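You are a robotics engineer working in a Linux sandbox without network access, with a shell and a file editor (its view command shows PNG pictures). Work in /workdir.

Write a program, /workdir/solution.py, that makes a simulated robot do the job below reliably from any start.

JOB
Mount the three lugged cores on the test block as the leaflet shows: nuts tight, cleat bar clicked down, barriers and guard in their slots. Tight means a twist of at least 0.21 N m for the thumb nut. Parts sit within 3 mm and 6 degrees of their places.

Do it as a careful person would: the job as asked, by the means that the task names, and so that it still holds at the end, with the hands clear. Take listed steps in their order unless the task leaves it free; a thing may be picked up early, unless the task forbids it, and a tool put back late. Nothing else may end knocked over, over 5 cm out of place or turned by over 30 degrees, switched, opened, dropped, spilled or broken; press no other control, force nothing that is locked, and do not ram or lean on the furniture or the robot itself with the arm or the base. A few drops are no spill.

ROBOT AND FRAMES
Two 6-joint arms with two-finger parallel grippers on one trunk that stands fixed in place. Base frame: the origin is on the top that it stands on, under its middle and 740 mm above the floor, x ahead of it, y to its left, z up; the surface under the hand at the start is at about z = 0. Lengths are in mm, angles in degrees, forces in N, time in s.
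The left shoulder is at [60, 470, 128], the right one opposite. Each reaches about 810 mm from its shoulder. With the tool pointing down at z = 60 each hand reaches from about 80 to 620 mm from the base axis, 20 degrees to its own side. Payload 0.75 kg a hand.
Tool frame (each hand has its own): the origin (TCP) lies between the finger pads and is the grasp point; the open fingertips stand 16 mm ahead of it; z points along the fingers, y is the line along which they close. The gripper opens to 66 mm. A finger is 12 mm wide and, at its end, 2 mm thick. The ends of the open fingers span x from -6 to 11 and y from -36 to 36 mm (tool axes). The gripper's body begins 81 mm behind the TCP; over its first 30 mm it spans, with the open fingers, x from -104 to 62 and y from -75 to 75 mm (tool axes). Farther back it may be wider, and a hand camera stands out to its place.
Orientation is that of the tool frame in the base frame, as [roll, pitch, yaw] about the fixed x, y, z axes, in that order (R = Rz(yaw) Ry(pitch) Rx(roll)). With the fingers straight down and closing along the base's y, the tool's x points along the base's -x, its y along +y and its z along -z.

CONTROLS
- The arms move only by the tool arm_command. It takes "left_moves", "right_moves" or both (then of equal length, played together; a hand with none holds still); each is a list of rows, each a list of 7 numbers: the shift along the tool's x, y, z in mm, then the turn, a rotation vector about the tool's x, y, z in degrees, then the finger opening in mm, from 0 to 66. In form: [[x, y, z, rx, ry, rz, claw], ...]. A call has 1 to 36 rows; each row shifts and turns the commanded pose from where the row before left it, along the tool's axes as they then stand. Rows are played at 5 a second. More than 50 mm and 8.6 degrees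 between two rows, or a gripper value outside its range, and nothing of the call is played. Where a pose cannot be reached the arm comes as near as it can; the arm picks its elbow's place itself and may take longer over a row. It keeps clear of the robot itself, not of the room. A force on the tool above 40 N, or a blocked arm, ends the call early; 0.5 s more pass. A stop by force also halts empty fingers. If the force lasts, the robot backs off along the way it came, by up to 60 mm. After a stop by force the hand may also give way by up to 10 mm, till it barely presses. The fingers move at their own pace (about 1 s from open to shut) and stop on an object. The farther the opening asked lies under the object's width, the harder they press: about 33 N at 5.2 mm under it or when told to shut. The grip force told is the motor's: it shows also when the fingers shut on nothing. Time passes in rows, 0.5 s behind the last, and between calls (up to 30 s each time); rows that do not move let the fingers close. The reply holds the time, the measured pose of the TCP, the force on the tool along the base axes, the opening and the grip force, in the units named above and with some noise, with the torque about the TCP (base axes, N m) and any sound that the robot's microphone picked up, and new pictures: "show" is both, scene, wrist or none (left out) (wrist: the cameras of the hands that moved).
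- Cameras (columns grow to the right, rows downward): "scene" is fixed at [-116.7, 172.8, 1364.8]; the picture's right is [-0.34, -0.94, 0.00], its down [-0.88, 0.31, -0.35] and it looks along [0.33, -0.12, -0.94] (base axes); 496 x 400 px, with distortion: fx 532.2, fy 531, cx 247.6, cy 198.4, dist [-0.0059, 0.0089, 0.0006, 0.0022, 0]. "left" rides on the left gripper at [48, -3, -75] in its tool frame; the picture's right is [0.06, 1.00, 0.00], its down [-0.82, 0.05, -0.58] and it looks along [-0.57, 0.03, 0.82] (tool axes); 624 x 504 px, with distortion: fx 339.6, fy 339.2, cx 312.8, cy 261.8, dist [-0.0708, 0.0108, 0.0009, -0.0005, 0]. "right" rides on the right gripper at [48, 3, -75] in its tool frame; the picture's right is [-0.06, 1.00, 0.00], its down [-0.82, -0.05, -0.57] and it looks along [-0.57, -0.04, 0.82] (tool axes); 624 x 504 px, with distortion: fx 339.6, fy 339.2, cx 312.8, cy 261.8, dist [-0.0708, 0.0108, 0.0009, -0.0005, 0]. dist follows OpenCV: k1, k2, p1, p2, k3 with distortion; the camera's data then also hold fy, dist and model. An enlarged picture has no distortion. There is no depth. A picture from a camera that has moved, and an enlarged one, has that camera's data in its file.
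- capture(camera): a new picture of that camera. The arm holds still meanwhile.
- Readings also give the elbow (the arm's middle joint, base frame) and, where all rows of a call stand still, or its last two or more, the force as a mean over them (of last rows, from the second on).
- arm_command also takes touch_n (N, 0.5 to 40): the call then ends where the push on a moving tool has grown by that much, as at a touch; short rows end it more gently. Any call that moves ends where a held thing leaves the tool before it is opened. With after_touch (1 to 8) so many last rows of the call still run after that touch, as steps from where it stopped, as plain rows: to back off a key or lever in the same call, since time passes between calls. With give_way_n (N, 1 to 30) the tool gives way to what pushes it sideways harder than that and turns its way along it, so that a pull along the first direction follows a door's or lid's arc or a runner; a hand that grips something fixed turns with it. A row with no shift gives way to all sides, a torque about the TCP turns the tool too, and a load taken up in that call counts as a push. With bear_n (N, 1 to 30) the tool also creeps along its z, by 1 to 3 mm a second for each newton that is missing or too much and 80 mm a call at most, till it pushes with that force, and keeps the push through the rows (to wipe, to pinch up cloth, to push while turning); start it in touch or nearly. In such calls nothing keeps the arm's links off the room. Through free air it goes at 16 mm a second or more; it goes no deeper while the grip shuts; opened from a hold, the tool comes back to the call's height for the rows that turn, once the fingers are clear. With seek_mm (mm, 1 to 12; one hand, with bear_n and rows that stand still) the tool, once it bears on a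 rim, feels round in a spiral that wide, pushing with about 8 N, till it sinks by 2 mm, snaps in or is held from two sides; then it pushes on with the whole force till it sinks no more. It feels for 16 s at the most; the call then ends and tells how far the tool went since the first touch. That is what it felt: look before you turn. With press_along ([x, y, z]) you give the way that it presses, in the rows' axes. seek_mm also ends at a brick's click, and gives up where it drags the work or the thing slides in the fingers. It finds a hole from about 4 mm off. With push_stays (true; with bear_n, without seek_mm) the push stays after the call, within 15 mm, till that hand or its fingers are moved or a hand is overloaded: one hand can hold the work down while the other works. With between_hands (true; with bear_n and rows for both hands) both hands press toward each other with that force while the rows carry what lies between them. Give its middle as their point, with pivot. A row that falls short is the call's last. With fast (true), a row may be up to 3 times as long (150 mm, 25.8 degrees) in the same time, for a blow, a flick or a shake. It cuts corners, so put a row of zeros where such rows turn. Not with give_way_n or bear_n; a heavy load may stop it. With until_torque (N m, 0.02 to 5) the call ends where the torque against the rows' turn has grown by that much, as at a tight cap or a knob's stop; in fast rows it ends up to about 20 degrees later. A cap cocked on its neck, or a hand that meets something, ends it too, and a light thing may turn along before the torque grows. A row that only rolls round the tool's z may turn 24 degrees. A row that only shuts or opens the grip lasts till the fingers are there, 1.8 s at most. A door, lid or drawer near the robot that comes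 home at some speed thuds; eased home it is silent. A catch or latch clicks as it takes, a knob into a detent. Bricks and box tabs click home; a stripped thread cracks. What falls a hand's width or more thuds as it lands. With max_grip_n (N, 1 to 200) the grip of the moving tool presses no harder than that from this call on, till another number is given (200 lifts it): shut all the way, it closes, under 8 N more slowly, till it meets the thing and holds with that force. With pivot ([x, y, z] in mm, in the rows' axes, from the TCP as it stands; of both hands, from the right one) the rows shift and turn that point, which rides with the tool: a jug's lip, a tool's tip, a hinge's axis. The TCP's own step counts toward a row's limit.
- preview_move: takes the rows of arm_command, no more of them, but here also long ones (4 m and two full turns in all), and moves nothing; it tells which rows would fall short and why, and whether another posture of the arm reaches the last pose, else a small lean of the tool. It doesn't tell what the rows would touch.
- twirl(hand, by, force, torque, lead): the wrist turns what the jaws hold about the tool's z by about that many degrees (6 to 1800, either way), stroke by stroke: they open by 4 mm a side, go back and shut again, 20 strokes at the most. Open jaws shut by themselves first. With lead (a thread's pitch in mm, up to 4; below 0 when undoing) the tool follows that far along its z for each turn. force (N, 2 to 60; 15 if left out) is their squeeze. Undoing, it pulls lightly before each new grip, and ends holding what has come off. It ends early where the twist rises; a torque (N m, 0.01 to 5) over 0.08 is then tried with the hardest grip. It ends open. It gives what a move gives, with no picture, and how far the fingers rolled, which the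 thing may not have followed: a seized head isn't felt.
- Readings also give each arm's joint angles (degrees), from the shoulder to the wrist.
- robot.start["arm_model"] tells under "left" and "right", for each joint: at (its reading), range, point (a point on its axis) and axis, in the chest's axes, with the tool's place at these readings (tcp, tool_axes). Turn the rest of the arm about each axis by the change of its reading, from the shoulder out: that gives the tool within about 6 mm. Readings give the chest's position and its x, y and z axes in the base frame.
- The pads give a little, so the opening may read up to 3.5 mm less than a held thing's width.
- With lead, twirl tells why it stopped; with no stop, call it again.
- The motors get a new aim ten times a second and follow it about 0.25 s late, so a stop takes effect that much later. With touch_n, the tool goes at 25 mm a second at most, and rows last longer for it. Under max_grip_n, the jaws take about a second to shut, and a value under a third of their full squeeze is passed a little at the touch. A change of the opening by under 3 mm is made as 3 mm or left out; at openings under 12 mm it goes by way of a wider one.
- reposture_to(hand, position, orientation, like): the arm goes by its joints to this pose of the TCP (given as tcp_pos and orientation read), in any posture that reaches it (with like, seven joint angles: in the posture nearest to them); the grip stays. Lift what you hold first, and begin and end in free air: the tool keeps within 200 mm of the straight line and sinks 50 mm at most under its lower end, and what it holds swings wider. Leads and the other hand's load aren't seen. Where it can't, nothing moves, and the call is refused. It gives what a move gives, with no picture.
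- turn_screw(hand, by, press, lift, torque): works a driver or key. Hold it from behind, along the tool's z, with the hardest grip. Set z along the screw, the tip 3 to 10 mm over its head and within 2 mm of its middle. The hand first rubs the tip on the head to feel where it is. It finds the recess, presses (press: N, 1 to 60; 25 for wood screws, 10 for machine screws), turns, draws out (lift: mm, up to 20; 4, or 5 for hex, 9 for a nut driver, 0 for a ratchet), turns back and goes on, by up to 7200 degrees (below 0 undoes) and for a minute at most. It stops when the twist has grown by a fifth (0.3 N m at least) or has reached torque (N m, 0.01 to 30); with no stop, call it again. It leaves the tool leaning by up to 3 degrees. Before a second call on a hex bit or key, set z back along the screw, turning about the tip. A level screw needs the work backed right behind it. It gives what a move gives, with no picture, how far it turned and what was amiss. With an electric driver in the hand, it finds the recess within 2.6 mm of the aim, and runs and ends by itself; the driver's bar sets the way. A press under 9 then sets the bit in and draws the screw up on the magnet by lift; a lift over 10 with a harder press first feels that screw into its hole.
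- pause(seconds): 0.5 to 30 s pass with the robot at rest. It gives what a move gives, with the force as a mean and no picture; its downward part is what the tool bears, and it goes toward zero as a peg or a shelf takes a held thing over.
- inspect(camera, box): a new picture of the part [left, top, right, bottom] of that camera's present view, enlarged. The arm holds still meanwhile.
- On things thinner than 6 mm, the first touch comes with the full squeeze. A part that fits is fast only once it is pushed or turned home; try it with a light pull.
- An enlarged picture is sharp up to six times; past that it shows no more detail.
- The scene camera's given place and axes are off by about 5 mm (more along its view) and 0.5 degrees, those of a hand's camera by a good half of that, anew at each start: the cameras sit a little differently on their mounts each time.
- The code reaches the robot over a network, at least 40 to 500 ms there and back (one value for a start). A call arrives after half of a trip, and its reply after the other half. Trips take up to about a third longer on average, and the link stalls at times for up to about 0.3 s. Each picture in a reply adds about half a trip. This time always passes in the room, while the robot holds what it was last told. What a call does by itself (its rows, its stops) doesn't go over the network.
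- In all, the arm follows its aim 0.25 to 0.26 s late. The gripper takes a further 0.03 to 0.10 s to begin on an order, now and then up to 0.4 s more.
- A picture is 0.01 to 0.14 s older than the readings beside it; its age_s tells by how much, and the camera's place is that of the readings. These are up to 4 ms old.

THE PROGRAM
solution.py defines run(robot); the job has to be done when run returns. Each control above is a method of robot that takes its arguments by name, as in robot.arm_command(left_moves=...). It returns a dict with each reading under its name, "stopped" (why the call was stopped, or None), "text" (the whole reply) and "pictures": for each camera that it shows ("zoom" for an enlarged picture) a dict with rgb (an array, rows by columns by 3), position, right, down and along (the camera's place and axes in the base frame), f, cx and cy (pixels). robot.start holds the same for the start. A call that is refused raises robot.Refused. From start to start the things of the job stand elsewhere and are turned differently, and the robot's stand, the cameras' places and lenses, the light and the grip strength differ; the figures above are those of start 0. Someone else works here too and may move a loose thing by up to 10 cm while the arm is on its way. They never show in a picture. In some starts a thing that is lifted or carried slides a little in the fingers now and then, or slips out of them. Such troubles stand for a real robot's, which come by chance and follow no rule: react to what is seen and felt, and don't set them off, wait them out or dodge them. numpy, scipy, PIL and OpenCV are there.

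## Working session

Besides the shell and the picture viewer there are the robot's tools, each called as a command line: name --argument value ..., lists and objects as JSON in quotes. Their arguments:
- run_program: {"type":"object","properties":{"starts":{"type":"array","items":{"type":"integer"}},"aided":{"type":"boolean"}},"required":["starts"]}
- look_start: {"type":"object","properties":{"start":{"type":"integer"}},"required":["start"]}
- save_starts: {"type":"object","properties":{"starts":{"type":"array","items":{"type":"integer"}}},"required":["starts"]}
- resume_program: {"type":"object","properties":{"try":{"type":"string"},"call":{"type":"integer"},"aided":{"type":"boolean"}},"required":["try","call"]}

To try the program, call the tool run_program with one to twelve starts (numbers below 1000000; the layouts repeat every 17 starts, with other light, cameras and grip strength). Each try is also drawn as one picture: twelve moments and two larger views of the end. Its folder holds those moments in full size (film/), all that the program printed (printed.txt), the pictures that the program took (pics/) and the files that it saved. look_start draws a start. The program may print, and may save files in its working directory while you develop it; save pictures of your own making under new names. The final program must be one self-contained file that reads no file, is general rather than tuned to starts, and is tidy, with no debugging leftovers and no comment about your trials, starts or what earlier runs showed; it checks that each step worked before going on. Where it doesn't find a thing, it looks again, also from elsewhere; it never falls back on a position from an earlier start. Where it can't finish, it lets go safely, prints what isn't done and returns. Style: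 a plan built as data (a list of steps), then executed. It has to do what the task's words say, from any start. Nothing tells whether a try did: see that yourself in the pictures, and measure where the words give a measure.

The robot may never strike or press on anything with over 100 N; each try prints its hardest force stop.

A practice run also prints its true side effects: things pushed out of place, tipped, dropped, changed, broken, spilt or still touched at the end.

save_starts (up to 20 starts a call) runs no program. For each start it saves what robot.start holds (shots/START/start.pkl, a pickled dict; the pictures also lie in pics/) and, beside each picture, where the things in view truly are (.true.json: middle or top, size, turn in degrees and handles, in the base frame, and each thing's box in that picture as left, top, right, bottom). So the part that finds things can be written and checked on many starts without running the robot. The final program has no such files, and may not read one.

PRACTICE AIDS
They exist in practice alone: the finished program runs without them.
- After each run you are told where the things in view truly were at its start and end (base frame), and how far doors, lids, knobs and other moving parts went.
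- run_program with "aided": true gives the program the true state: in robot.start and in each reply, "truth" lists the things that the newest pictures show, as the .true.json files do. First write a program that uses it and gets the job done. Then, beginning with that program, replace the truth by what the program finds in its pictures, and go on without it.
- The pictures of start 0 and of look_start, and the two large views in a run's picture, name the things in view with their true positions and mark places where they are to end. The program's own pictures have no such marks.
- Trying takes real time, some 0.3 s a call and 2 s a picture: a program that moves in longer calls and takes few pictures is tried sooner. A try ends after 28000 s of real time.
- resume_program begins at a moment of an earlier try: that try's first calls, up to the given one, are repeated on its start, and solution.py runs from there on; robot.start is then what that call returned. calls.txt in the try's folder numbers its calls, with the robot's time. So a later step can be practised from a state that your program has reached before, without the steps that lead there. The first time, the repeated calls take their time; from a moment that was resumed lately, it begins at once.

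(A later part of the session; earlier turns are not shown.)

```bash
cd /workdir; cat src/a_geometry.py src/b_vision.py
```

```text
"""Mounts three lugged cores on the test block, as the leaflet shows.

The block is found from above and then serves as the target on which both arms and their cameras
are calibrated. Parts are found by colour and located by fitting edge models to the pictures.
PLAN lists the leaflet's steps; each is fetched, fitted and checked before the next one begins.
Lengths are in mm, angles in degrees, and poses are 4 x 4 matrices.
"""
import itertools
from dataclasses import dataclass, field
from functools import cached_property

import cv2
import numpy as np
from scipy.optimize import least_squares
from scipy.spatial.transform import Rotation

# ------------------------------------------------------------------------------------- geometry

X, Y, Z = np.eye(3)
NONE = np.zeros(3)


def unit(v):
    v = np.asarray(v, float)
    return v / np.maximum(np.linalg.norm(v, axis=-1, keepdims=True), 1e-9)


def grid(*axes):
    """All combinations of the values along each axis, as rows."""
    return np.stack(np.meshgrid(*axes, indexing="ij"), -1).reshape(-1, len(axes)).astype(float)


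def corners_of(boxes):
    return np.array([grid(*np.transpose(box)) for box in boxes])


def shift(x=0.0, y=0.0, z=0.0):
    pose = np.eye(4)
    pose[:3, 3] = x, y, z
    return pose


def turn(axis, degrees):
    """Rotation about the x, y or z axis (0, 1, 2)."""
    i, j = (axis + 1) % 3, (axis + 2) % 3
    c, s = np.cos(np.radians(degrees)), np.sin(np.radians(degrees))
    pose = np.eye(4)
    pose[i, i], pose[i, j], pose[j, i], pose[j, j] = c, -s, s, c
    return pose


def level(x, y, z, yaw):
    return shift(x, y, z) @ turn(2, yaw)


def inverse(pose):
    out = np.eye(4)
    out[:3, :3] = pose[:3, :3].T
    out[:3, 3] = -pose[:3, :3].T @ pose[:3, 3]
    return out


def apply(pose, points):
    return np.asarray(points, float) @ pose[:3, :3].T + pose[:3, 3]


def to_pose(twist):
    """Pose from a shift and a rotation vector."""
    pose = shift(*twist[:3])
    pose[:3, :3] = cv2.Rodrigues(np.radians(np.asarray(twist[3:], float)))[0]
    return pose


def to_twist(pose):
    return np.r_[pose[:3, 3], Rotation.from_matrix(pose[:3, :3]).as_rotvec(degrees=True)]


def between(a, b):
    """Shift and turn from pose a to pose b, along a's axes."""
    return to_twist(inverse(a) @ b)


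def gap(a, b):
    """Distance and angle between two poses."""
    twist = between(a, b)
    return np.linalg.norm(twist[:3]), np.linalg.norm(twist[3:])


def yaw_of(pose):
    return np.degrees(np.arctan2(pose[1, 0] - pose[0, 1], pose[0, 0] + pose[1, 1]))


def tilt_of(pose):
    return np.degrees(np.arccos(np.clip(pose[2, 2], -1, 1)))


def wrap(degrees, period=360.0):
    return (degrees + period / 2) % period - period / 2


def sureness(mm, degrees):
    """Information matrix of a pose that is known to within so many mm and degrees."""
    return np.diag(1 / np.r_[np.broadcast_to(mm, 3), np.broadcast_to(degrees, 3)] ** 2)


# ----------------------------------------------------------------------------------- kinematics

UPPER_ARM = np.array([59.55, 0.0, 300.0])
FOREARM = 300.0
HAND_LENGTH = 199.8
JOINT_RANGE = np.array([[-76.3, -70, 22, -120, 8, -172], [63, 67, 165, 120, 123, 172]])


def arm_frames(shoulder, joints):
    """Frames at the shoulder (two), elbow, wrist (two) and TCP; joint i turns frame i."""
    waist = shift(*shoulder) @ turn(2, joints[0])
    upper = waist @ turn(1, joints[1])
    elbow = upper @ shift(*UPPER_ARM) @ turn(1, joints[2])
    roll = elbow @ shift(z=FOREARM) @ turn(2, joints[3])
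    wrist = roll @ turn(1, joints[4])
    return waist, upper, elbow, roll, wrist, wrist @ turn(2, joints[5]) @ shift(z=HAND_LENGTH)


def arm_jacobian(frames, point):
    """Shift of a point of the tool, and the tool's turn, for one degree of each joint."""
    axes = np.array([frame[:3, k] for frame, k in zip(frames, (2, 1, 1, 2, 1, 2))])
    levers = point - np.array([frame[:3, 3] for frame in frames])
    return np.c_[np.cross(axes, levers) * np.pi / 180, axes].T


def wrist_jacobian(joints):
    """Shift of the wrist for one degree of each of the three big joints."""
    frames = arm_frames(NONE, joints)
    return arm_jacobian(frames, frames[4][:3, 3])[:3, :3]


def arm_loads(joints):
    """The torque, in N m, that the arm's own weight puts on each joint."""
    frames, loads = arm_frames(NONE, joints), np.zeros(6)
    for link, kg, middle in ((1, 0.8, UPPER_ARM / 2), (2, 0.65, FOREARM / 2 * Z), (4, 1.0, 82 * Z)):
        rise = arm_jacobian(frames, apply(frames[link], middle))[2, :link + 1] * 0.18 / np.pi
        loads[:link + 1] -= 9.8 * kg * rise
    return loads


def arm_joints(shoulder, pose):
    """Joint angles, elbow up, that bring the TCP to the pose; None if it is too far away."""
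    wrist = pose[:3, 3] - HAND_LENGTH * pose[:3, 2] - shoulder
    upper, bend = np.linalg.norm(UPPER_ARM), np.arctan2(UPPER_ARM[0], UPPER_ARM[2])
    cosine = (wrist @ wrist - upper ** 2 - FOREARM ** 2) / (2 * upper * FOREARM)
    if abs(cosine) > 1:
        return None
    elbow = np.arccos(cosine)
    lean = (np.arctan2(np.hypot(*wrist[:2]), wrist[2])
            - np.arctan2(FOREARM * np.sin(elbow), upper + FOREARM * cosine))
    arm = np.degrees([np.arctan2(wrist[1], wrist[0]), lean - bend, elbow + bend])
    rest = (turn(2, arm[0]) @ turn(1, arm[1] + arm[2])).T @ pose
    return np.r_[arm, np.degrees([np.arctan2(rest[1, 2], rest[0, 2]),
                                  np.arccos(np.clip(rest[2, 2], -1, 1)),
                                  np.arctan2(rest[2, 1], -rest[2, 0])])]


# ------------------------------------------------------------------------------------- pictures

def ramp(values, zero, one):
    return np.clip((values - zero) / (one - zero), 0, 1)


class Picture:
    """A picture with its lens and the camera's pose in the base frame."""

    def __init__(self, data, table=None):
        self.table = table
        self.image = np.asarray(data["rgb"], np.float32)
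        self.height, self.width = self.image.shape[:2]
        self.focal = np.array([data["f"], data.get("fy", data["f"])], float)
        self.centre = np.array([data["cx"], data["cy"]], float)
        self.distortion = np.asarray(data.get("dist", np.zeros(5)), float)
        left, _, right = np.linalg.svd(np.array([data["right"], data["down"], data["along"]]).T)
        self.pose = shift(*data["position"])
        self.pose[:3, :3] = left @ right
        self.hidden = np.zeros((self.height, self.width), np.uint8)

    def project(self, points):
        """Pixels of points given in the camera's frame."""
        depth = np.maximum(points[..., 2], 1.0)
        x, y = np.clip(points[..., 0] / depth, -1.6, 1.6), np.clip(points[..., 1] / depth, -1.6, 1.6)
        k1, k2, p1, p2, k3 = self.distortion
        r2 = x * x + y * y
        scale = 1 + r2 * (k1 + r2 * (k2 + r2 * k3))
        bent = np.stack([x * scale + 2 * p1 * x * y + p2 * (r2 + 2 * x * x),
                         y * scale + p1 * (r2 + 2 * y * y) + 2 * p2 * x * y], -1)
        return bent * self.focal + self.centre

    def pixels(self, points):
        """Pixels of points given in the base frame."""
        return self.project(apply(inverse(self.pose), points))

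    def shows(self, pixels, margin=3):
        u, v = np.round(pixels[..., 0]).astype(int), np.round(pixels[..., 1]).astype(int)
        inside = (u >= margin) & (u < self.width - margin) & (v >= margin) & (v < self.height - margin)
        return inside & (self.hidden[v.clip(0, self.height - 1), u.clip(0, self.width - 1)] == 0)

    def colours(self, pixels):
        grid = pixels.astype(np.float32)
        return cv2.remap(self.image, grid[..., 0], grid[..., 1], cv2.INTER_LINEAR,
                         borderMode=cv2.BORDER_REPLICATE)

    def hide(self, bodies):
        """Marks convex bodies, given by their corners in the base frame, as hiding the view."""
        for corners in apply(inverse(self.pose), bodies):
            if corners[:, 2].min() > 10:
                hull = cv2.convexHull(np.round(self.project(corners)).astype(np.int32))
                cv2.fillConvexPoly(self.hidden, hull, 1)

    def table_colour(self):
        """The commonest of the bright colours where the table is in view."""
        pixels = self.pixels(grid(np.arange(60, 480, 6), np.arange(-450, 450, 6), [0]))
        colours = self.colours(pixels[self.shows(pixels)][None])[0]
        return np.median(colours[colours[:, 1] > 0.65 * np.percentile(colours[:, 1], 90)], axis=0)

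    @cached_property
    def paints(self):
        """For each paint, how much each pixel looks like it, judged against the table's colour."""
        r, g, b = np.log(cv2.GaussianBlur(self.image, (0, 0), 0.6) / self.table + 0.04).transpose(2, 0, 1)
        red, blue, light = r - g, b - g, (r + g + b) / 3
        green = ramp(red, -0.08, -0.22) * ramp(blue, 0.25, 0.1)
        wood = ramp(red, 0.03, 0.09) * ramp(red, 0.36, 0.26) * ramp(blue, -0.45, -0.3) * ramp(light, -0.05, -0.15)
        return {"red": ramp(red, 0.3, 0.6) * ramp(r, -0.7, -0.45),
                "yellow": ramp(0.4 * light - blue, 0.07, 0.2) * ramp(red, 0.55, 0.4) * ramp(red, -0.25, -0.1),
                "blue": ramp(blue, 0.25, 0.45) * ramp(red, -0.08, -0.22),
                "green": green, "wood": wood, "wood or green": np.minimum(wood + green, 1),
                "dark": ramp(light, -0.22, -0.42),
                "black": ramp(light, -0.3, -0.55) * ramp(abs(red + 0.05), 0.3, 0.17) * ramp(blue, -0.2, -0.05),
                "white": ramp(blue, 0.025, 0.075) * ramp(light, -0.45, -0.25) * ramp(abs(red), 0.3, 0.2)}


# ---------------------------------------------------------------------------------- edge models

BRIGHT, DARK, EITHER = np.ones(3), -np.ones(3), NONE


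class Shape:
    """Points along the visible edges of a rigid thing, and boxes that fill it, in its own frame.

    Each point has a tangent, an outward direction, the colour step expected from outside to
    inside, and the normals of the two faces that meet there. An outline point counts where just
    one of these faces is seen, any other point where both are. A point with a radius stands for
    the outline of a tube round it.
    """

    def __init__(self, skin=0.0):
        self.skin = skin
        self.table = np.zeros((0, 20))
        self.boxes = np.zeros((0, 2, 3))
        self.spots = []

    def add(self, points, tangent, out, step, faces, outline=False, radius=0.0):
        columns = [np.broadcast_to(v, points.shape) for v in (points, tangent, out, unit(step), *faces)]
        extra = np.broadcast_to([float(outline), radius], (len(points), 2))
        self.table = np.vstack([self.table, np.hstack(columns + [extra])])

    def line(self, a, b, count, out, step, faces=(Z, Z), outline=False, radius=0.0):
        a, b = np.array(a, float), np.array(b, float)
        points = a + (b - a) * np.linspace(0, 1, count + 2)[1:-1, None]
        self.add(points, unit(b - a), out, step, faces, outline, radius)

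    def rectangle(self, centre, half, counts, step, outline=False):
        for along, across in ((0, 1), (1, 0)):
            for sign in (-1, 1):
                out, reach = sign * np.eye(3)[across], half[along] * np.eye(3)[along]
                middle = np.array(centre) + half[across] * out
                self.line(middle - reach, middle + reach, counts[along], out, step,
                          (Z, out if outline else Z), outline)

    def ring(self, centre, radius, count, step, axis=Z, slopes=(0, 0), outline=False):
        """A circle where two faces meet, whose normals lean outward from the axis by so many degrees."""
        first = unit(np.cross(axis, (0.3, 0.5, 0.8)))
        angles = np.linspace(0, 2 * np.pi, count, endpoint=False)[:, None]
        radial = np.cos(angles) * first + np.sin(angles) * np.cross(axis, first)
        faces = [np.cos(slope) * axis + np.sin(slope) * radial for slope in np.radians(slopes)]
        self.add(np.array(centre) + radius * radial, np.cross(axis, radial), sum(faces) if outline else radial,
                 step, faces, outline)

    def tube(self, a, b, radius, count, step):
        self.line(a, b, count, NONE, step, (NONE, NONE), radius=radius)
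        self.line(b, a, count, NONE, step, (NONE, NONE), radius=radius)

    def slab(self, low, high, counts, step, chamfer=0.0):
        """The outline of a box with chamfered edges, with so many points along x, y and z."""
        middle, half, axes = np.add(low, high) / 2, np.subtract(high, low) / 2, np.eye(3)
        for along, first, second in itertools.permutations(range(3)):
            for a, b in itertools.product((-1, 1), repeat=2):
                face, other = a * axes[first], b * axes[second]
                centre = middle + half[first] * face + (half[second] - chamfer) * other
                reach = (half[along] - chamfer) * axes[along]
                self.line(centre - reach, centre + reach, counts[along], face + other, step,
                          (face, unit(face + other)), True)
        self.fill(np.add(low, chamfer), np.subtract(high, chamfer))

    def fill(self, low, high):
        self.boxes = np.concatenate([self.boxes, [[low, high]]])

    @property
    def bulk(self):
        """Boxes that take in the whole thing."""
        return self.boxes + [[-self.skin], [self.skin]]

    def paint(self, paint, weight, xs, ys, z):
        """Spots that show a paint, or with a weight below zero, that don't."""
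        points = grid(xs, ys, [z])
        self.spots += [(paint, weight / len(points), point) for point in points]

    def edges(self, eye):
        """Edge points, their outward directions and which of them face an eye."""
        points, tangent, out, _, first, second = np.split(self.table[:, :18], 6, axis=1)
        outline, radius = self.table[:, 18] > 0, self.table[:, 19:]
        ray = points - eye
        across = ray - tangent * np.sum(ray * tangent, 1, keepdims=True)
        sine = np.minimum(radius / np.linalg.norm(across, axis=1, keepdims=True), 0.9)
        side = unit(np.cross(tangent, ray)) * np.sqrt(1 - sine ** 2) - unit(across) * sine
        a, b = -np.sum(unit(ray) * first, 1), -np.sum(unit(ray) * second, 1)
        facing = np.where(outline, a * b < 0, np.minimum(a, b) > 0.12) | (radius[:, 0] > 0)
        return points + radius * side, np.where(radius > 0, side, out), facing

    def covers(self, eye, points, grow):
        """Which points lie behind this thing, as seen from an eye."""
        ray = eye - points
        length = np.linalg.norm(ray, axis=1)
        ray = unit(ray) + 1e-9
        a = (self.boxes[:, None, 0] - grow - points) / ray
        b = (self.boxes[:, None, 1] + grow - points) / ray
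        enter, leave = np.minimum(a, b).max(2), np.maximum(a, b).min(2)
        return ((leave > np.maximum(enter, 1.5)) & (enter < length)).any(0)


@dataclass
class Fit:
    """A pose fitted to pictures: how many edge points were in view, and how many were met."""
    pose: np.ndarray
    seen: int = 0
    met: int = 0
    information: np.ndarray = None

    @property
    def share(self):
        return self.met / max(self.seen, 1)

    def pixels_from(self, pose):
        """About how many pixels the edges lie from where another pose has them."""
        twist = between(pose, self.pose)
        return 0.8 * np.sqrt(twist @ self.information @ twist / max(self.met, 1))


def seen_from(information, frame):
    """The information about a thing's pose, from what is known along the axes of a frame on it."""
    axes, to_frame = frame[:3, :3].T, np.zeros((6, 6))
    to_frame[:3, :3] = to_frame[3:, 3:] = axes
    to_frame[:3, 3:] = axes @ np.cross(np.eye(3), frame[:3, 3]).T * np.pi / 180
    return to_frame.T @ information @ to_frame


def edges_in_view(shape, pose, picture, others=()):
    """Rows, points, pixels and pixel normals of the shape's edge points that a picture shows."""
    to_camera = inverse(picture.pose) @ pose
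    eye = inverse(to_camera)[:3, 3]
    points, out, facing = shape.edges(eye)
    rows = np.flatnonzero(facing)
    seen = apply(to_camera, points[rows])
    rows = rows[(seen[:, 2] > 15) & picture.shows(picture.project(seen))]
    rows = rows[~shape.covers(eye, points[rows], -0.3)]
    for other, place in others:
        there = inverse(place)
        rows = rows[~other.covers(apply(there, picture.pose[:3, 3]), apply(there @ pose, points[rows]), 1.0)]
    points = points[rows]
    pixels, ahead, outside = (picture.project(apply(to_camera, points + 0.1 * d))
                              for d in (NONE, shape.table[rows, 3:6], out[rows]))
    normals = unit(ahead - pixels)[:, ::-1] * (1, -1)
    normals *= np.where(np.sum(normals * (outside - pixels), 1) < 0, -1, 1)[:, None]
    return rows, points, pixels, normals


def nearest_steps(picture, pixels, normals, steps, reach):
    """Offset along each normal to the likeliest colour step of the expected kind, and its strength."""
    offsets = np.arange(-reach - 1.5, reach + 1.6, 0.5)
    line = pixels[:, None] + offsets[:, None] * normals[:, None]
    aside = (normals[:, ::-1] * (1, -1))[:, None]
    profile = sum(picture.colours(line + k * aside) for k in (-1, 0, 1)) / 3
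    change, offsets = profile[:, :-4] - profile[:, 4:], offsets[2:-2]
    height = np.where(steps.any(1)[:, None], np.sum(change * steps[:, None], 2), np.linalg.norm(change, axis=2))
    strength = height / (np.linalg.norm(profile[:, :-4] + profile[:, 4:], axis=2) / 2 + 60)
    peak = np.zeros(height.shape, bool)
    peak[:, 1:-1] = (height[:, 1:-1] >= height[:, :-2]) & (height[:, 1:-1] > height[:, 2:])
    merit = np.sqrt(np.where(peak & (strength > 0.04), strength, 0)) * np.exp(-0.5 * (offsets / reach) ** 2)
    i, j = np.arange(len(pixels)), merit.argmax(1).clip(1, len(offsets) - 2)
    before, top, after = height[i, j - 1], height[i, j], height[i, j + 1]
    fine = np.clip(0.5 * (before - after) / np.minimum(before - 2 * top + after, -1e-6), -1, 1)
    return offsets[j] + 0.5 * fine, np.where(merit[i, j] > 0, strength[i, j], 0)


def edge_jacobian(picture, to_camera, points, normals):
    """Pixels along the normals for each mm and degree that the thing moves along its own axes."""
    seen = apply(to_camera, points)
    pixels = picture.project(seen)
    slope = np.stack([np.sum((picture.project(seen + 0.01 * axis) - pixels) * normals, 1) / 0.01
                      for axis in to_camera[:3, :3].T], 1)
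    return pixels, np.c_[slope, np.cross(points, slope) * np.pi / 180]


def fit_shape(shape, pictures, guess, prior, reaches=(8, 5, 3, 2), others=(), start=None):
    """Moves a shape from a guess, which is as sure as the prior, onto the edges in the pictures."""
    pose = guess if start is None else start
    for reach in reaches:
        matches = []
        for picture in pictures:
            rows, points, pixels, normals = edges_in_view(shape, pose, picture, others)
            if len(rows):
                offsets, strength = nearest_steps(picture, pixels, normals, shape.table[rows, 9:12], reach)
                matches.append((picture, points, pixels + offsets[:, None] * normals, normals, strength))
        if not matches:
            return Fit(pose)
        strength = np.concatenate([match[4] for match in matches])
        for limit in np.geomspace(1.5 * reach, max(reach / 2.5, 1.1), 3):
            errors, slopes = [], []
            for picture, points, targets, normals, _ in matches:
                pixels, slope = edge_jacobian(picture, inverse(picture.pose) @ pose, points, normals)
                errors.append(np.sum((targets - pixels) * normals, 1))
                slopes.append(slope)
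            errors, slopes = np.concatenate(errors), np.concatenate(slopes)
            weights = (np.minimum(strength / 0.12, 1) * np.maximum(1 - (errors / limit) ** 2, 0) ** 2
                       / max(0.8, limit / 2.5) ** 2)
            information = slopes.T @ (slopes * weights[:, None])
            pull = slopes.T @ (weights * errors) - prior @ between(guess, pose)
            pose = pose @ to_pose(np.linalg.solve(information + prior, pull))
    return Fit(pose, len(errors), int(np.sum((strength > 0) & (abs(errors) < 1.1))), information)



# --------------------------------------------------------------------------------- colour search

def paint_scores(shape, picture, low, high, step, yaws, z):
    """Scores of a level shape at each yaw and place of a grid, and how much of it is in view."""
    border = int(max(np.hypot(*point[:2]) for _, _, point in shape.spots) / step) + 2
    counts = np.round(np.subtract(high, low) / step).astype(int) + 1
    xs, ys = (low[k] + step * np.arange(-border, counts[k] + border) for k in (0, 1))
    layers = {}
    for paint, height in {(paint, point[2]) for paint, _, point in shape.spots}:
        pixels = picture.pixels(grid(xs, ys, [z + height])).reshape(len(xs), len(ys), 2).astype(np.float32)
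        shown = picture.shows(pixels).astype(np.float32)
        layers[paint, height] = np.stack([cv2.remap(picture.paints[paint].astype(np.float32), pixels, None,
                                                    cv2.INTER_LINEAR) * shown, shown])
    sums = np.zeros((len(yaws), 2, *counts), np.float32)
    for total, yaw in zip(sums, yaws):
        places = apply(turn(2, yaw), [point for _, _, point in shape.spots])[:, :2]
        for (paint, weight, point), (i, j) in zip(shape.spots, np.round(places / step).astype(int) + border):
            layer = layers[paint, point[2]][:, i:i + counts[0], j:j + counts[1]]
            total += np.float32([weight, max(weight, 0)])[:, None, None] * layer
    return sums[:, 0], sums[:, 1]


def find_shape(shape, picture, low, high, step, yaws, z=0.0, count=1):
    """The likeliest level poses of a shape between two corners, each with its score, best first."""
    def rate(*area):
        score, shown = paint_scores(shape, picture, *area, z)
        return score / (0.3 + 0.7 * np.maximum(shown, 0.3))

    scores, found = rate(low, high, step, yaws), []
    for _ in range(count):
        k, i, j = np.unravel_index(scores.argmax(), scores.shape)
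        corner, fine_yaws = np.add(low, (step * (i - 1), step * (j - 1))), yaws[k] + np.arange(-4, 5)
        fine = rate(corner, corner + 2 * step, step / 3, fine_yaws)
        fine = cv2.blur(fine.transpose(1, 2, 0), (3, 3)).transpose(2, 0, 1) - 1e-4 * abs(np.arange(-4, 5))[:, None, None]
        m, a, b = np.unravel_index(fine.argmax(), fine.shape)
        found.append((float(fine.max()), level(*corner + np.multiply((a, b), step / 3), z, fine_yaws[m])))
        near = int(26 / step)
        scores[:, max(i - near, 0):i + near + 1, max(j - near, 0):j + near + 1] = -1
    return sorted(found, key=lambda item: -item[0])
```

```bash
cd /workdir; cat src/c_shapes.py src/d_hand.py
```

```text
# --------------------------------------------------------------------------------------- things

STEP_TO = {"red": (2, -1, -1), "yellow": (1, 0.8, -1.8), "blue": (-1, -0.4, 1.4),
           "brass": (1, 0.2, -1.55), "green": (-1, 1, 0), "wood": (0.4, -1, -0.6)}
PHASES = {"red": -75.0, "yellow": 0.0, "blue": 75.0}
STUD_Y, STUD_TOP, SEAT_Z = 45.0, 46.0, 32.0
SADDLE_Y, SADDLE_TOP, PIN_X, PIN_TOP = -60.0, 50.0, 37.5, 61.5
INNER_SLOT, OUTER_SLOT, SLOT_FLOOR, SLOT_TOP = 37.5, 112.5, 12.0, 26.0
LUG_HOLE, LUG_THICKNESS, HOLDER_SLOT = 63.0, 4.0, 30.0


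def block_shape():
    """The test block: x along the row of studs, y toward the studs, z up from the table."""
    shape = Shape(1)
    shape.rectangle((0, 0, 9.7), (130, 94.95), (24, 18), DARK)
    shape.fill((-130, -95, 0), (130, 95, 9))
    for (paint, x), step in zip(PHASES.items(), ((120, 15, 17), (130, 120, 0), (-20, 20, 92))):
        shape.rectangle((x, -22, 12.55), (14.15, 14.15), (7, 7), step)
        shape.ring((x, STUD_Y, 31.7), 11.8, 24, (1, 0.5, -1.5))
        shape.ring((x, STUD_Y, 45.5), 2.85, 10, BRIGHT)
        shape.fill((x - 3.5, STUD_Y - 3.5, 0), (x + 3.5, STUD_Y + 3.5, 44))
        shape.fill((x - 11, STUD_Y - 11, 0), (x + 11, STUD_Y + 11, 29))
        shape.paint(paint, 0.12, (x - 7, x + 7), (-28, -16), 12)
        shape.paint("yellow", 0.05, (x - 6, x + 6), (STUD_Y,), SEAT_Z)
    for side in (-1, 1):
        for x in (side * INNER_SLOT, side * OUTER_SLOT):
            shape.rectangle((x, STUD_Y, SLOT_TOP), (6.3, 39.2), (2, 14), BRIGHT)
            shape.rectangle((x, STUD_Y, SLOT_TOP), (4.1, 37.15), (2, 14), DARK)
            shape.fill((x - 6, STUD_Y - 39, 0), (x + 6, STUD_Y + 39, SLOT_TOP - 1))
        shape.ring((side * PIN_X, SADDLE_Y, 61.2), 2.5, 12, BRIGHT)
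        shape.fill((side * PIN_X - 3, SADDLE_Y - 3, 0), (side * PIN_X + 3, SADDLE_Y + 3, 60))
        for x, half, count in ((side * 37.5, 25.4, 12), (side * 94.9, 7.8, 4)):
            shape.rectangle((x, SADDLE_Y, 50.35), (half, 9.1), (count, 4), BRIGHT)
            shape.fill((x - half, SADDLE_Y - 9, 0), (x + half, SADDLE_Y + 9, SADDLE_TOP - 1))
    shape.paint("dark", 0.3, (-120, -50, 50, 120), (-88, -25, -3), 12)
    shape.paint("dark", 0.19, (-95, -56, -19, 19, 56, 95), (88,), 12)
    shape.paint("dark", -0.25, (-141, 141), (-70, 0, 70), 12)
    shape.paint("dark", -0.25, (-100, 0, 100), (-106, 106), 12)
    return shape


def core_shape(paint):
    """A core: y toward the lug, z up from its underside."""
    shape, step = Shape(2.5), STEP_TO[paint]
    shape.tube((0, -75, 9), (0, 10.5, 9), 8.85, 24, step)
    shape.ring((0, -75, 9), 8.3, 24, step, -Y, (0, 90), outline=True)
    shape.ring((0, 10.5, 9), 8.3, 24, step, Y, (0, 90), outline=True)
    shape.ring((0, 10.5, 9), 8.3, 24, step, Y, (0, 90))
    shape.rectangle((0, 60.2, 3.5), (10.6, 14.3), (6, 8), EITHER)
    shape.ring((0, LUG_HOLE, 3.5), 5.0, 16, DARK)
    shape.fill((-6, -74, 3), (6, 40, 15))
    shape.fill((-10, 46, 0), (10, 74, 2.5))
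    shape.paint(paint, 0.85, (-3, 3), np.linspace(-69, 5, 5), 12)
    shape.paint(paint, -0.6, (-15, 15), (-65, -32, 0), 12)
    shape.paint(paint, -0.6, (0,), (-83, -90, 19, 28), 12)
    shape.paint("white", 0.15, (-7, 7), (51, 70), 4)
    return shape


def nut_shape():
    shape, step = Shape(3), STEP_TO["brass"]
    shape.ring((0, 0, 18), 13.2, 40, step, Z, (0, 45), outline=True)
    shape.ring((0, 0, 16.8), 14.4, 40, step, Z, (45, 90), outline=True)
    shape.ring((0, 0, 6.4), 14.4, 40, step, -Z, (0, 90), outline=True)
    shape.tube((0, 0, 6.4), (0, 0, 16.8), 14.4, 5, step)
    shape.ring((0, 0, 17.8), 4.9, 16, DARK)
    shape.fill((-10, -10, 0), (10, 10, 16))
    for angle in np.radians(np.arange(0, 360, 45)):
        shape.paint("yellow", 1 / 8, (10 * np.cos(angle),), (10 * np.sin(angle),), 16)
        shape.paint("yellow", -2 / 8, (23 * np.cos(angle),), (23 * np.sin(angle),), 12)
    return shape


def bar_shape():
    """The cleat bar: x along it."""
    shape = Shape(1)
    shape.slab((-104.7, -11, 0.5), (104.7, 11, 11), (40, 4, 0), DARK)
    shape.rectangle((0, 0, 24), (20, 6), (10, 3), BRIGHT)
    shape.fill((-21, -7, 5), (21, 7, 22))
    for side in (-1, 1):
        shape.ring((side * PIN_X, 0, 11), 5.5, 16, DARK)
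        shape.line((-104, side * 11, 11), (104, side * 11, 11), 40, side * Y, BRIGHT, (Z, side * Y))
    shape.paint("black", 1, np.linspace(-98, 98, 8), (-5, 5), 8)
    shape.paint("black", -0.8, np.linspace(-90, 90, 5), (-20, 20), 8)
    shape.paint("black", -0.5, (-114, 114), (0,), 8)
    return shape


def barrier_shape():
    """A barrier: x across it, z up from its foot, which a slot may hide."""
    shape = Shape(0.5)
    shape.slab((-1.9, -34.8, 0), (1.9, 34.8, 59.8), (1, 16, 14), STEP_TO["green"], 0.4)
    shape.table = shape.table[shape.table[:, 2] > 1]
    shape.rectangle((0, 0, 60), (1.35, 34.4), (0, 8), BRIGHT)
    for z in (58, 45, 30):
        shape.paint("green", 1 / 3, (0,), np.linspace(-30, 30, 5), z)
    return shape


def guard_shape():
    """The guard: x from leg to leg, z up from its feet."""
    shape = Shape(2)
    shape.slab((-25, -8, 70), (25, 8, 94), (16, 10, 8), DARK, 3)
    for side in (-1, 1):
        shape.rectangle((0, side * 31, 70.2), (112, 3), (20, 0), STEP_TO["yellow"])
        shape.fill((side * OUTER_SLOT - 2, -35, 0), (side * OUTER_SLOT + 2, 35, 66))
    shape.fill((-114, -35, 66), (114, 35, 68))
    shape.paint("yellow", 0.7, np.linspace(-106, 106, 6), (-31, 31), 70)
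    shape.paint("yellow", -0.5, np.linspace(-90, 90, 3), (-43, -19, 19, 43), 70)
    shape.paint("yellow", -0.2, (-120, 120), (-31, 31), 70)
    shape.paint("black", 0.3, (-18, 0, 18), (-3, 3), 85)
    shape.paint("black", -0.2, (-42, 42), (0,), 85)
    return shape


def holder_shape():
    """The barriers' holder: its slots lie across x."""
    shape = Shape(1)
    shape.slab((-60, -45, 0), (60, 45, 12), (24, 18, 0), STEP_TO["wood"], 0.5)
    for x in (-HOLDER_SLOT, HOLDER_SLOT):
        shape.rectangle((x, 0, SLOT_TOP), (4.1, 37.15), (2, 10), DARK)
        shape.fill((x - 6, -39, 0), (x + 6, 39, SLOT_TOP - 1))
    shape.paint("wood or green", 0.9, (-52, -8, 8, 52), (-37, -12, 12, 37), 12)
    shape.paint("green", 0.2, (-HOLDER_SLOT, HOLDER_SLOT), (-28, -10, 10, 28), 66)
    shape.paint("wood", -0.6, (-69, 69), (-30, 0, 30), 12)
    shape.paint("wood", -0.6, (-45, 0, 45), (-54, 54), 12)
    return shape


def leaflet_shape():
    """The leaflet on its stand: x along it, its face looking toward -y."""
    shape = Shape()
    for share in (0.02, 0.2, 0.47, 0.8, 0.97):
        y, z = -96 + 150 * share, round(265 * share)
        shape.paint("white", 0.2, np.linspace(-204, 204, 9), (y,), z)
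        shape.paint("white", -0.15, (-222, 222), (y,), z)
    shape.paint("white", -0.4, np.linspace(-180, 180, 5), (-108,), 0)
    shape.paint("white", -0.2, np.linspace(-180, 180, 5), (62,), 278)
    for z in range(0, 265, 38):
        shape.fill((-210, -96 + 150 * z / 265, z), (210, 96, z + 38))
    return shape


FINGER_TIP = 16.0


def finger_corners(opening, side):
    """Along a finger's outline in its camera: the outer edge, the tip and the inner edge."""
    corners = np.array([(14.4, 16.15, -14), (8.8, 1.65, 16), (8.8, 0, 16), (-1.1, 0, 16), (-20.85, 5.4, -39)])
    return (corners + (0, opening / 2, 0)) * (1, side, 1)


def fingers_shape(opening):
    shape = Shape()
    for side in (-1, 1):
        outer, back, front, rear, inner = finger_corners(opening, side)
        shape.line(outer, back, 16, X, DARK, (-Z, -Z))
        shape.line(back, front, 2, X, DARK, (-Z, -Z))
        shape.line(front, rear, 8, -side * Y, DARK, (-Z, -Z))
        shape.line(rear, inner, 24, -side * Y, DARK, (X, X))
    return shape


# ---------------------------------------------------------------------------------------- hands

DOWN = turn(1, 180)
OPEN, LIFT = 66.0, 55.0
SAG = np.array([0, 0.15, 0.14, 0.8, 0.8, 0])
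RUN_UP = np.array([0.9, 0, 1.7])
LINK_BOXES = ([[(-50, -50, -60), (50, 50, 35)]],
              [[(-30, -45, -20), (30, 45, 300)], [(-30, -55, 265), (100, 55, 340)]],
              [[(-25, -45, 0), (25, 45, 200)]],
              [[(-25, -50, -100), (25, 50, 25)]],
              [[(-30, -50, 0), (60, 50, 75)]])


class Trouble(Exception):
    """Something that keeps a step from going on as planned."""


def slack_at(joints):
    """By how many degrees friction lets each joint trail its aim."""
    return np.array([0.3, 0.15 + 0.075 * abs(arm_loads(joints)[1]), 0.48, 0.1, 0.08, 0.28])


def gripper_boxes(opening):
    """Boxes round the gripper's body, the camera and slices of the tapering fingers."""
    boxes = [[(-104, -75, -135), (62, 75, -81)], [(28, -25, -90), (66, 25, -63)],
             [(40, -25, -115), (80, 25, -78)]]
    for low, high in itertools.pairwise((0, 5, 11, 22, 42, 65, 97)):
        for side in (-1, 1):
            ys = sorted(side * (opening / 2 + y) for y in (0.09 * low, min(2 + 0.48 * high, 42)))
            boxes.append([(-2 - 0.36 * high, ys[0], FINGER_TIP - high), (9 + 0.3 * high, ys[1], FINGER_TIP - low)])
    return np.array(boxes, float)


class Hand:
    """One arm with its gripper and camera. Poses and joint angles here are the calibrated ones."""

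    def __init__(self, robot, side):
        self.robot, self.side = robot, side
        self.sign = 1 if side == "left" else -1
        self.shoulder = np.array([60.0, 470.0 * self.sign, 128.0])
        self.offsets, self.drag = np.zeros(6), np.zeros(6)
        self.opening, self.held, self.table = OPEN, None, None
        self.read(robot.start)
        self.eye = inverse(self.tool) @ Picture(robot.start["pictures"][side]).pose
        self.table = self.picture(robot.start["pictures"][side]).table_colour()

    def read(self, reply):
        """Takes a reply's readings; the TCP's pose refines the coarsely rounded joint angles."""
        angles = np.array(reply[f"{self.side}_joint angles"], float)[[0, 1, 3, 4, 5, 6]]
        angles[[0, 3, 5]] *= -self.sign
        frames = arm_frames(self.shoulder, angles)
        tool = frames[-1]
        turned = Rotation.from_euler("xyz", reply[f"{self.side}_orientation"], degrees=True)
        error = np.r_[reply[f"{self.side}_tcp_pos"] - tool[:3, 3],
                      (turned * Rotation.from_matrix(tool[:3, :3].T)).as_rotvec(degrees=True)]
        slope, weights = arm_jacobian(frames, tool[:3, 3]), sureness(0.12, 0.05)
        self.readings = angles + np.linalg.solve(slope.T @ weights @ slope + np.eye(6) / 0.04 ** 2,
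                                                 slope.T @ weights @ error)
        self.width = reply[f"{self.side}_grip_width"]
        self.reply = reply

    @property
    def joints(self):
        return self.readings + self.offsets

    @property
    def tool(self):
        return self.pose_at(self.joints)

    @property
    def twist(self):
        """The torque, in N m, that the last joint works against as it rolls forward."""
        return -np.dot(self.reply[f"{self.side}_torque"], self.tool[:3, 2])

    def pose_at(self, joints):
        return arm_frames(self.shoulder, joints)[-1]

    def joints_for(self, pose):
        """Joint angles for a pose of the tool, or None where it is out of reach."""
        joints = arm_joints(self.shoulder, pose)
        return joints if joints is not None and self.leeway(joints) >= 0 else None

    def leeway(self, joints):
        readings = (joints - self.offsets) * (self.sign, 1, 1, 1, 1, 1)
        return min((readings - JOINT_RANGE[0]).min(), (JOINT_RANGE[1] - readings).min())

    def bodies(self, joints, opening):
        """The arm's boxes, as pairs of a pose and the boxes that ride on it."""
        return list(zip(arm_frames(self.shoulder, joints), map(np.array, (*LINK_BOXES, gripper_boxes(opening)))))

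    # Moving

    def play(self, rows, **options):
        rows = [[*map(float, row), float(self.opening)] for row in rows]
        width = self.width
        reply = self.robot.arm_command(**{f"{self.side}_moves": rows}, show="none", **options)
        self.read(reply)
        if self.held and self.opening == 0 and (self.width < 1.2 or self.width < width - 6):
            part, self.held, self.drag = self.held[0], None, np.zeros(6)
            raise Trouble(f"the {part.kind.name} slipped out of the fingers")
        return reply

    def aim_for(self, readings, drag):
        """The pose to ask for: past the sag, and past the slack on the side that each joint drags on."""
        return self.pose_at(readings - SAG * arm_loads(readings) + drag * slack_at(readings))

    def follow(self, path, regrip=False, **options):
        """Runs through a list of joint angles, the fingers moving first if asked; tells if it got there."""
        while len(path):
            before, there, drag, rows = self.readings, self.readings, self.drag, [np.zeros(6)] * regrip
            aim = self.aim_for(there, drag)
            while len(path) and len(rows) < 33:
                step, path = path[0] - self.offsets - there, path[1:]
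                moves = (abs(step) > 0.07) | (step * drag > 0)
                there, drag = there + step * moves, np.where(moves, np.sign(step), drag)
                last, aim = aim, self.aim_for(there, drag)
                rows += split_row(inverse(last) @ aim)
            reply = self.play(rows + [np.zeros(6)], **options)
            if reply["stopped"] or "out of reach" in reply["text"]:
                self.drag = np.zeros(6)
                return False
            slack = slack_at(there)
            self.drag = np.where(abs(self.readings - before) > 2 * slack, drag,
                                 np.clip(drag + (there - self.readings) / slack, -1, 1))
        return True

    def line_to(self, pose, step):
        """Joint angles along the straight line to a pose, in steps of so many mm."""
        start, twist = self.tool, between(self.tool, pose)
        count = int(max(np.linalg.norm(twist[:3]), 4 * np.linalg.norm(twist[3:])) / step) + 1
        path = [arm_joints(self.shoulder, start @ to_pose(twist * k / count)) for k in range(1, count + 1)]
        if any(joints is None or self.leeway(joints) < -4 for joints in path):
            raise Trouble(f"the {self.side} arm can't reach that far")
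        return path

    def glide(self, pose, step=8.0, **options):
        return self.follow(self.line_to(pose, step), **options)

    def slide(self, way, run_up=False):
        """Shifts the TCP by a vector without turning the aim, since the robot turns an aim only roughly."""
        before, frames = self.readings, arm_frames(self.shoulder, self.joints)
        slope, slack = wrist_jacobian(self.joints), slack_at(before)[:3]
        shoulder = arm_jacobian(frames, frames[-1][:3, 3])[:3, 1]
        stuck = np.clip(np.linalg.solve(slope - np.outer(shoulder, Y), way)[1],
                        -slack[1] * (1 + self.drag[1]), slack[1] * (1 - self.drag[1]))
        step, count = np.linalg.solve(slope, way + stuck * shoulder), int(np.linalg.norm(way) / 3) + 1
        steps = [step - RUN_UP, NONE, RUN_UP / 2, RUN_UP / 2] if run_up else [step / count] * count
        to_row = self.aim_for(before, self.drag)[:3, :3].T @ wrist_jacobian(before)
        free = not self.play([np.r_[to_row @ step, NONE] for step in (*steps, NONE)])["stopped"]
        lag = step + run_up * RUN_UP - (self.readings - before)[:3]
        self.drag = free * np.r_[np.clip(self.drag[:3] + lag / slack, -1, 1), self.drag[3:]]
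        return free

    def settle(self, pose, point=NONE, within=0.5, degrees=1.0):
        """Brings a point of the tool to its place, each time by the same run-up, so that friction acts alike."""
        slides = None
        for ease in np.linspace(1, 3, 21):
            error = apply(pose, point) - apply(self.tool, point)
            turned = self.tool[:3, :3] @ between(self.tool, pose)[3:] / ease
            if slides is None or np.linalg.norm(turned[:2]) > min(2 * degrees, 1.5) or abs(turned[2]) > degrees:
                goal, back = self.line_to(pose, np.inf)[-1], np.array([0.3, 0.2, 0.6, 0, -0.8, 0.3])
                free, slides = self.follow([goal - back, goal - back, goal - back / 2, goal]), 0
            elif slides and np.linalg.norm(error[:2]) < within * ease and abs(error[2]) < 1.2 * np.sqrt(ease):
                return
            else:
                free, slides = self.slide(0.6 * error, run_up=True), slides + 1
            if not free:
                break
        raise Trouble(f"the {self.side} arm can't get there")

    def rise(self, mm, step=6.0, **options):
        return self.glide(shift(z=mm) @ self.tool, step, **options)

    def back_off(self, most=LIFT):
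        """Goes straight up, by less where the arm doesn't reach that high."""
        for mm in np.arange(most, 0, -5):
            if self.joints_for(shift(z=mm) @ self.tool) is not None:
                return self.rise(mm)

    def lower_to(self, z):
        """Goes straight down to a height, making up once for falling short."""
        free = self.sink(self.tool[2, 3] - z)
        short = self.tool[2, 3] - z
        return self.sink(min(short, 3)) if free and short > 1 else free

    def sink(self, mm):
        return self.slide(-mm * Z)

    def press(self, newtons, **options):
        """Bears straight down."""
        self.drag = np.zeros(6)
        return self.play(np.zeros((15, 6)), bear_n=newtons, press_along=[*map(float, -self.tool[2, :3])], **options)

    def grip(self, opening, **options):
        self.opening = opening
        self.play(np.zeros((3, 6)), **options)

    # Looking

    def look(self):
        return self.picture(self.robot.capture(camera=self.side)["pictures"][self.side])

    def picture(self, data):
        """A picture of this hand's camera, with the fingers masked."""
        picture = Picture(data, self.table)
        picture.pose = self.tool @ self.eye
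        for side in (-1, 1):
            outer, back, front, rear, inner = finger_corners(self.width - 1.2, side) + (0.3, 0, 0.3)
            outline = np.array([back + 1.3 * (outer - back), back, front, rear, rear + 1.4 * (inner - rear)])
            rays = apply(inverse(self.eye), outline)
            rays /= rays[:, 2:]
            rays = np.vstack([(1.5 * side, min(rays[0, 1], -0.1), 1), rays, (rays[-1, 0], 1.2, 1), (1.5 * side, 1.2, 1)])
            rays = np.vstack([np.linspace(a, b, 8) for a, b in itertools.pairwise(rays)])
            cv2.fillPoly(picture.hidden, [np.round(picture.project(100 * rays)).astype(np.int32)], 1)
        return picture


def split_row(move):
    """Rows within the robot's limits that add up to a move."""
    twist = to_twist(move)
    count = int(max(np.linalg.norm(twist[:3]) / 48, np.linalg.norm(twist[3:]) / 8.4)) + 1
    poses = [to_pose(twist * k / count) for k in range(count + 1)]
    return [between(a, b) for a, b in itertools.pairwise(poses)]
```

```bash
cd /workdir; cat src/e_parts.py src/f_ways.py src/g_calibration.py
```

```text
# ---------------------------------------------------------------------------------------- parts

@dataclass(eq=False)
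class Grasp:
    """The tool's pose in a part's frame, the part's width there, and how awkward that hold is."""
    pose: np.ndarray
    width: float
    cost: float


def grasps_at(point, yaw, width, pitches, cost=0.0, rolls=(0,), depth=5.0, ahead=3.0):
    """Holds that pinch a point so deep inside the fingertips, with the tool leaning in various ways."""
    pinch = shift(-ahead, 0, depth - FINGER_TIP)
    return [Grasp(level(*point, yaw) @ DOWN @ turn(0, roll) @ turn(1, pitch) @ pinch, width,
                  cost + abs(pitch) / 25 + abs(roll) / 5)
            for pitch in sorted({sign * pitch for pitch in pitches for sign in (-1, 1)}) for roll in rolls]


@dataclass(eq=False)
class Kind:
    """A sort of part.

    period: it looks the same after this turn. least_score, least_share: of a colour match that is
    worth a closer look, and of its edges that this has to meet. entry: how far above its place it
    meets the block. lead: its point that has to go in first. yaw_play: how exactly it has to be
    turned for that. clear: how far above a grasp the fingertips are clear of it. lookalikes: poses
    relative to it that a colour match may take for it.
    """
    name: str
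    shape: Shape
    grasps: list
    period: float
    least_score: float
    least_share: float
    count: int = 1
    entry: float = 0.0
    lead: tuple = (0, 0, 0)
    yaw_play: float = 1.0
    clear: float = 16.0
    lookalikes: tuple = ()

    @property
    def middle(self):
        return (self.shape.bulk.min((0, 1)) + self.shape.bulk.max((0, 1))) / 2

    @property
    def yaws(self):
        return np.arange(0, self.period, 6 if self.period > 90 else 90)

    def accepts(self, fit):
        return fit.share > self.least_share and fit.met > 25

    def turns(self, pose):
        return [pose @ turn(2, yaw) for yaw in np.arange(0, 360, self.period)]

    def nearest_turn(self, pose, like):
        """The same placing of the part, described by the frame that is nearest to another."""
        yaw = yaw_of(inverse(pose) @ like)
        return pose @ turn(2, yaw if self is NUT else yaw - wrap(yaw, self.period))


@dataclass(eq=False)
class Part:
    kind: Kind
    pose: np.ndarray = None
    mounted: bool = False
    doubtful: bool = False
    failed_holds: list = field(default_factory=list)


LEANS = (0, 8, 14, 20, 27, 34, 38)
CORES = {paint: Kind(f"{paint} core", core_shape(paint),
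                     grasps_at((0, -2, 9), 90, 18, LEANS, rolls=(0, -15, 15))
                     + grasps_at((0, -2, 9), -90, 18, LEANS, cost=2.5, rolls=(0, -15, 15)),
                     360, 0.55, 0.75, entry=18, lead=(0, 40, 0), yaw_play=0.6,
                     lookalikes=(level(0, -64.5, 0, 180),))
         for paint in PHASES}
NUT = Kind("thumb nut", nut_shape(), grasps_at((0, 0, 12), 0, 29, (*LEANS, 41), ahead=1),
           15, 0.55, 0.75, count=3, entry=3, yaw_play=5)
BAR = Kind("cleat bar", bar_shape(), grasps_at((0, 0, 18.5), 0, 16, LEANS, depth=4)
           + grasps_at((0, 0, 18.5), 90, 44, LEANS, cost=2, depth=4), 
           180, 0.6, 0.68, entry=12, yaw_play=0.6, clear=13)
BARRIER = Kind("barrier", barrier_shape(), grasps_at((0, 0, 42), 90, 4, LEANS, depth=9),
               180, 0.3, 0.55, count=2, entry=14, clear=30)
GUARD = Kind("guard", guard_shape(), grasps_at((0, 0, 82), 0, 16, LEANS)
             + grasps_at((0, 0, 82), 90, 50, LEANS, cost=2), 
             180, 0.55, 0.75, entry=14, yaw_play=0.3, clear=20)
HOLDER = Kind("holder", holder_shape(), [], 180, 0.4, 0.55)
KINDS = (GUARD, HOLDER, BARRIER, BAR, *CORES.values(), NUT)
BLOCK, LEAFLET = block_shape(), leaflet_shape()

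WORK_ROOM = np.array([[(-135, -100, 0), (135, 100, 120)]], float)
TABLE_LOW, TABLE_HIGH = (-80, -680), (680, 680)
STAND = np.array([[(-45, -45, 0), (45, 45, 80)], [(-175, -55, 640), (-55, 55, 770)]]
                 + [[(-38 - 0.3 * z, -22, z + 80), (22 - 0.3 * z, 22, z + 140)] for z in range(0, 560, 60)]
                 + [box for y in (-470, 470) for box in ([(-45, y - 105, 0), (165, y + 105, 25)],
                                                         [(-150, y - 55, 0), (130, y + 55, 75)])], float)


# ---------------------------------------------------------------------------------- finding ways

def solids(bodies):
    """Middles, axes and half sizes of all boxes of some bodies, each given as a pose and its boxes."""
    bodies = [(pose, boxes) for pose, boxes in bodies if len(boxes)]
    return (np.vstack([apply(pose, boxes.mean(1)) for pose, boxes in bodies]),
            np.concatenate([np.broadcast_to(pose[:3, :3], (len(boxes), 3, 3)) for pose, boxes in bodies]),
            np.vstack([(boxes[:, 1] - boxes[:, 0]) / 2 for _, boxes in bodies]))


def clearance(first, second, enough=60.0):
    """The least distance between two sets of boxes, or a little less; below zero where they overlap."""
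    (middles, axes, halves), (other_middles, other_axes, other_halves) = first, second
    apart = other_middles - middles[:, None]
    sizes = np.linalg.norm(halves, axis=1)[:, None] + np.linalg.norm(other_halves, axis=1)
    i, j = np.nonzero(np.linalg.norm(apart, axis=2) < sizes + enough)
    cosines = abs(axes[i].transpose(0, 2, 1) @ other_axes[j])
    gaps = np.stack([abs(apart[i, j, None] @ axes[i])[:, 0] - halves[i] - (cosines @ other_halves[j, :, None])[..., 0],
                     abs(apart[i, j, None] @ other_axes[j])[:, 0] - other_halves[j] - (halves[i, None] @ cosines)[:, 0]])
    return (np.linalg.norm(np.maximum(gaps, 0), axis=2) + np.minimum(gaps.max(2), 0)).max(0).min(initial=enough)


def height_over_table(tool, opening):
    """How far the gripper's lowest corner is above the table."""
    tips = [finger_corners(opening, side) for side in (-1, 1)]
    return apply(tool, np.vstack([*tips, *corners_of(gripper_boxes(opening)[:3] + [[-3], [3]])]))[:, 2].min()


def room_at(hand, joints, obstacles):
    """The clearance of the forearm, the gripper and what it holds, the table included."""
    bodies = hand.bodies(joints, hand.width)[2:]
    tool = bodies[-1][0]
    lowest = height_over_table(tool, hand.width)
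    if hand.held:
        part, hold = hand.held
        bodies.append((tool @ hold, part.kind.shape.bulk))
        lowest = min(lowest, apply(tool @ hold, corners_of(part.kind.shape.bulk))[..., 2].min())
    return min(clearance(solids(bodies), obstacles), lowest)


def drawn_in(hand, joints, height, radius):
    """The same posture of the hand, raised to a height and drawn toward the shoulder as needed."""
    pose = hand.pose_at(joints)
    pose[2, 3] = max(pose[2, 3], height)
    outward = turn(2, joints[0])[:3, 0]
    first = max((pose[:3, 3] - hand.shoulder) @ outward - radius, 0)
    for back in np.arange(first, first + 300, 20):
        found = hand.joints_for(shift(*-back * outward) @ pose)
        if found is not None:
            return found
    return joints


def find_way(hand, goal, obstacles):
    """Joint angles along the shortest clear way to a posture, spaced closely where room is tight."""
    levers, start, ways = np.array([9, 9, 7, 4, 4, 2.2]), hand.joints, []
    for height, radius in itertools.product((0, 110, 150, 190, 240, 300), (900, 450, 350, 270)):
        stops = [start, drawn_in(hand, start, height, radius), drawn_in(hand, goal, height, radius), goal]
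        legs = [np.linspace(a, b, int(np.max(abs(b - a) * levers) / 9) + 2)[1:] for a, b in itertools.pairwise(stops)
                if not np.allclose(a, b)]
        ways.append(np.vstack(legs or [goal]))
    ends, best = [room_at(hand, joints, obstacles) for joints in (start, goal)], (-np.inf, None, None)
    for way in sorted(ways, key=len):
        steps = np.arange(len(way))
        need = np.minimum(np.minimum(ends[0] + 1.5 * steps, ends[1] + 1.5 * steps[::-1]) - 1, 28)
        rooms = []
        for joints, wanted in zip(way, need):
            rooms.append(room_at(hand, joints, obstacles))
            if rooms[-1] - wanted <= best[0]:
                break
        else:
            best = (np.min(rooms - need), way, np.array(rooms))
            if best[0] >= 0:
                break
    _, way, rooms = best
    if rooms.min() < min(*ends, 4) - 2:
        raise Trouble(f"the {hand.side} arm has no clear way")
    speeds = np.minimum(np.clip(rooms / 14, 1, 4), 1 + np.minimum(np.arange(len(way)), np.arange(len(way))[::-1]) / 3)
    times = np.cumsum(1 / speeds)
    ticks = np.linspace(0, times[-1], int(times[-1]) + 1)[1:]
    return np.array([np.interp(ticks, times, angles) for angles in way.T]).T


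@dataclass
class Reach:
    """A hand at a part's place: the part's pose, the tool's, and the opening that has room there."""
    cost: float
    place: np.ndarray = None
    tool: np.ndarray = None
    opening: float = OPEN


def rate_reach(hand, grasp, place, obstacles, lift):
    """How well a hand can come straight down to hold a part at a place, and go up again."""
    tool = place @ grasp.pose
    postures = [hand.joints_for(shift(z=height) @ tool) for height in (0, lift)]
    if any(joints is None for joints in postures) or height_over_table(tool, grasp.width) < 1:
        return Reach(np.inf)
    leeways = [min(hand.leeway(joints), (170 - abs(joints[5])) / 3) for joints in postures]
    options = []
    for spare, cost in ((22, 0), (14, 0.15), (8, 0.5)):
        opening = min(grasp.width + spare, OPEN)
        arms = [hand.bodies(joints, opening) for joints in postures]
        room = min(min(clearance(solids(arm[2:]), obstacles), clearance(solids(arm[4:]), solids(arm[:2])) - 22)
                   for arm in arms)
        if room > 0 and height_over_table(tool, opening) > 0.5:
            options.append(Reach(cost + 2 * ramp(room, 14, 0) ** 2 + 2 * ramp(min(leeways), 7, 0) ** 2
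                                 + 2.5 * ramp(postures[0][2], 75, 25) ** 2 + abs(postures[0][5]) / 900, place, tool, opening))
        if room > 14 and options:
            break
    return min(options, key=lambda reach: reach.cost, default=Reach(np.inf))


def best_reach(hand, kind, grasp, place, obstacles, lift):
    return min((rate_reach(hand, grasp, turned, obstacles, lift) for turned in kind.turns(place)),
               key=lambda reach: reach.cost)


# ---------------------------------------------------------------------------------- calibration

class Calibration:
    """The block's pose, joint offsets and camera mounts that explain all sightings so far."""

    def __init__(self, hands, block):
        self.hands, self.mounts = hands, [hand.eye for hand in hands]
        self.guess = np.r_[block[:2, 3], yaw_of(block), np.zeros(24)]
        self.spread = np.r_[25, 25, 3, np.tile([1.5, 2, 2, 3, 3, 3, 2.5, 2.5, 2.5, 0.3, 0.3, 0.3], 2)]
        self.values, self.sightings, self.block = self.guess, [], block

    def add(self, hand, picture, fit, of_block=True):
        """Takes in a fit of the block, or of the hand's own fingers."""
        scatter = np.linalg.inv(fit.information + sureness(50, 20)) + np.linalg.inv(sureness(0.25, 0.08))
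        self.sightings.append((self.hands.index(hand), hand.readings if of_block else None,
                               inverse(picture.pose) @ fit.pose, np.linalg.cholesky(np.linalg.inv(scatter)).T))

    def unpack(self, values):
        arms = values[3:].reshape(2, 2, 6)
        eyes = [mount @ to_pose(twist) for mount, twist in zip(self.mounts, arms[:, 1])]
        return level(*values[:2], 0, values[2]), arms[:, 0], eyes

    def misfits(self, values):
        block, offsets, eyes = self.unpack(values)
        errors = [(values - self.guess) / self.spread]
        for i, readings, seen, weights in self.sightings:
            thing = np.eye(4) if readings is None else inverse(self.hands[i].pose_at(readings + offsets[i])) @ block
            errors.append(weights @ between(eyes[i] @ seen, thing))
        return np.concatenate(errors)

    def solve(self):
        self.values = least_squares(self.misfits, self.values, loss="soft_l1", f_scale=2.5,
                                    x_scale=self.spread, max_nfev=25).x
        self.block, offsets, eyes = self.unpack(self.values)
        for hand, offset, eye in zip(self.hands, offsets, eyes):
            hand.offsets, hand.eye = offset, eye
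```

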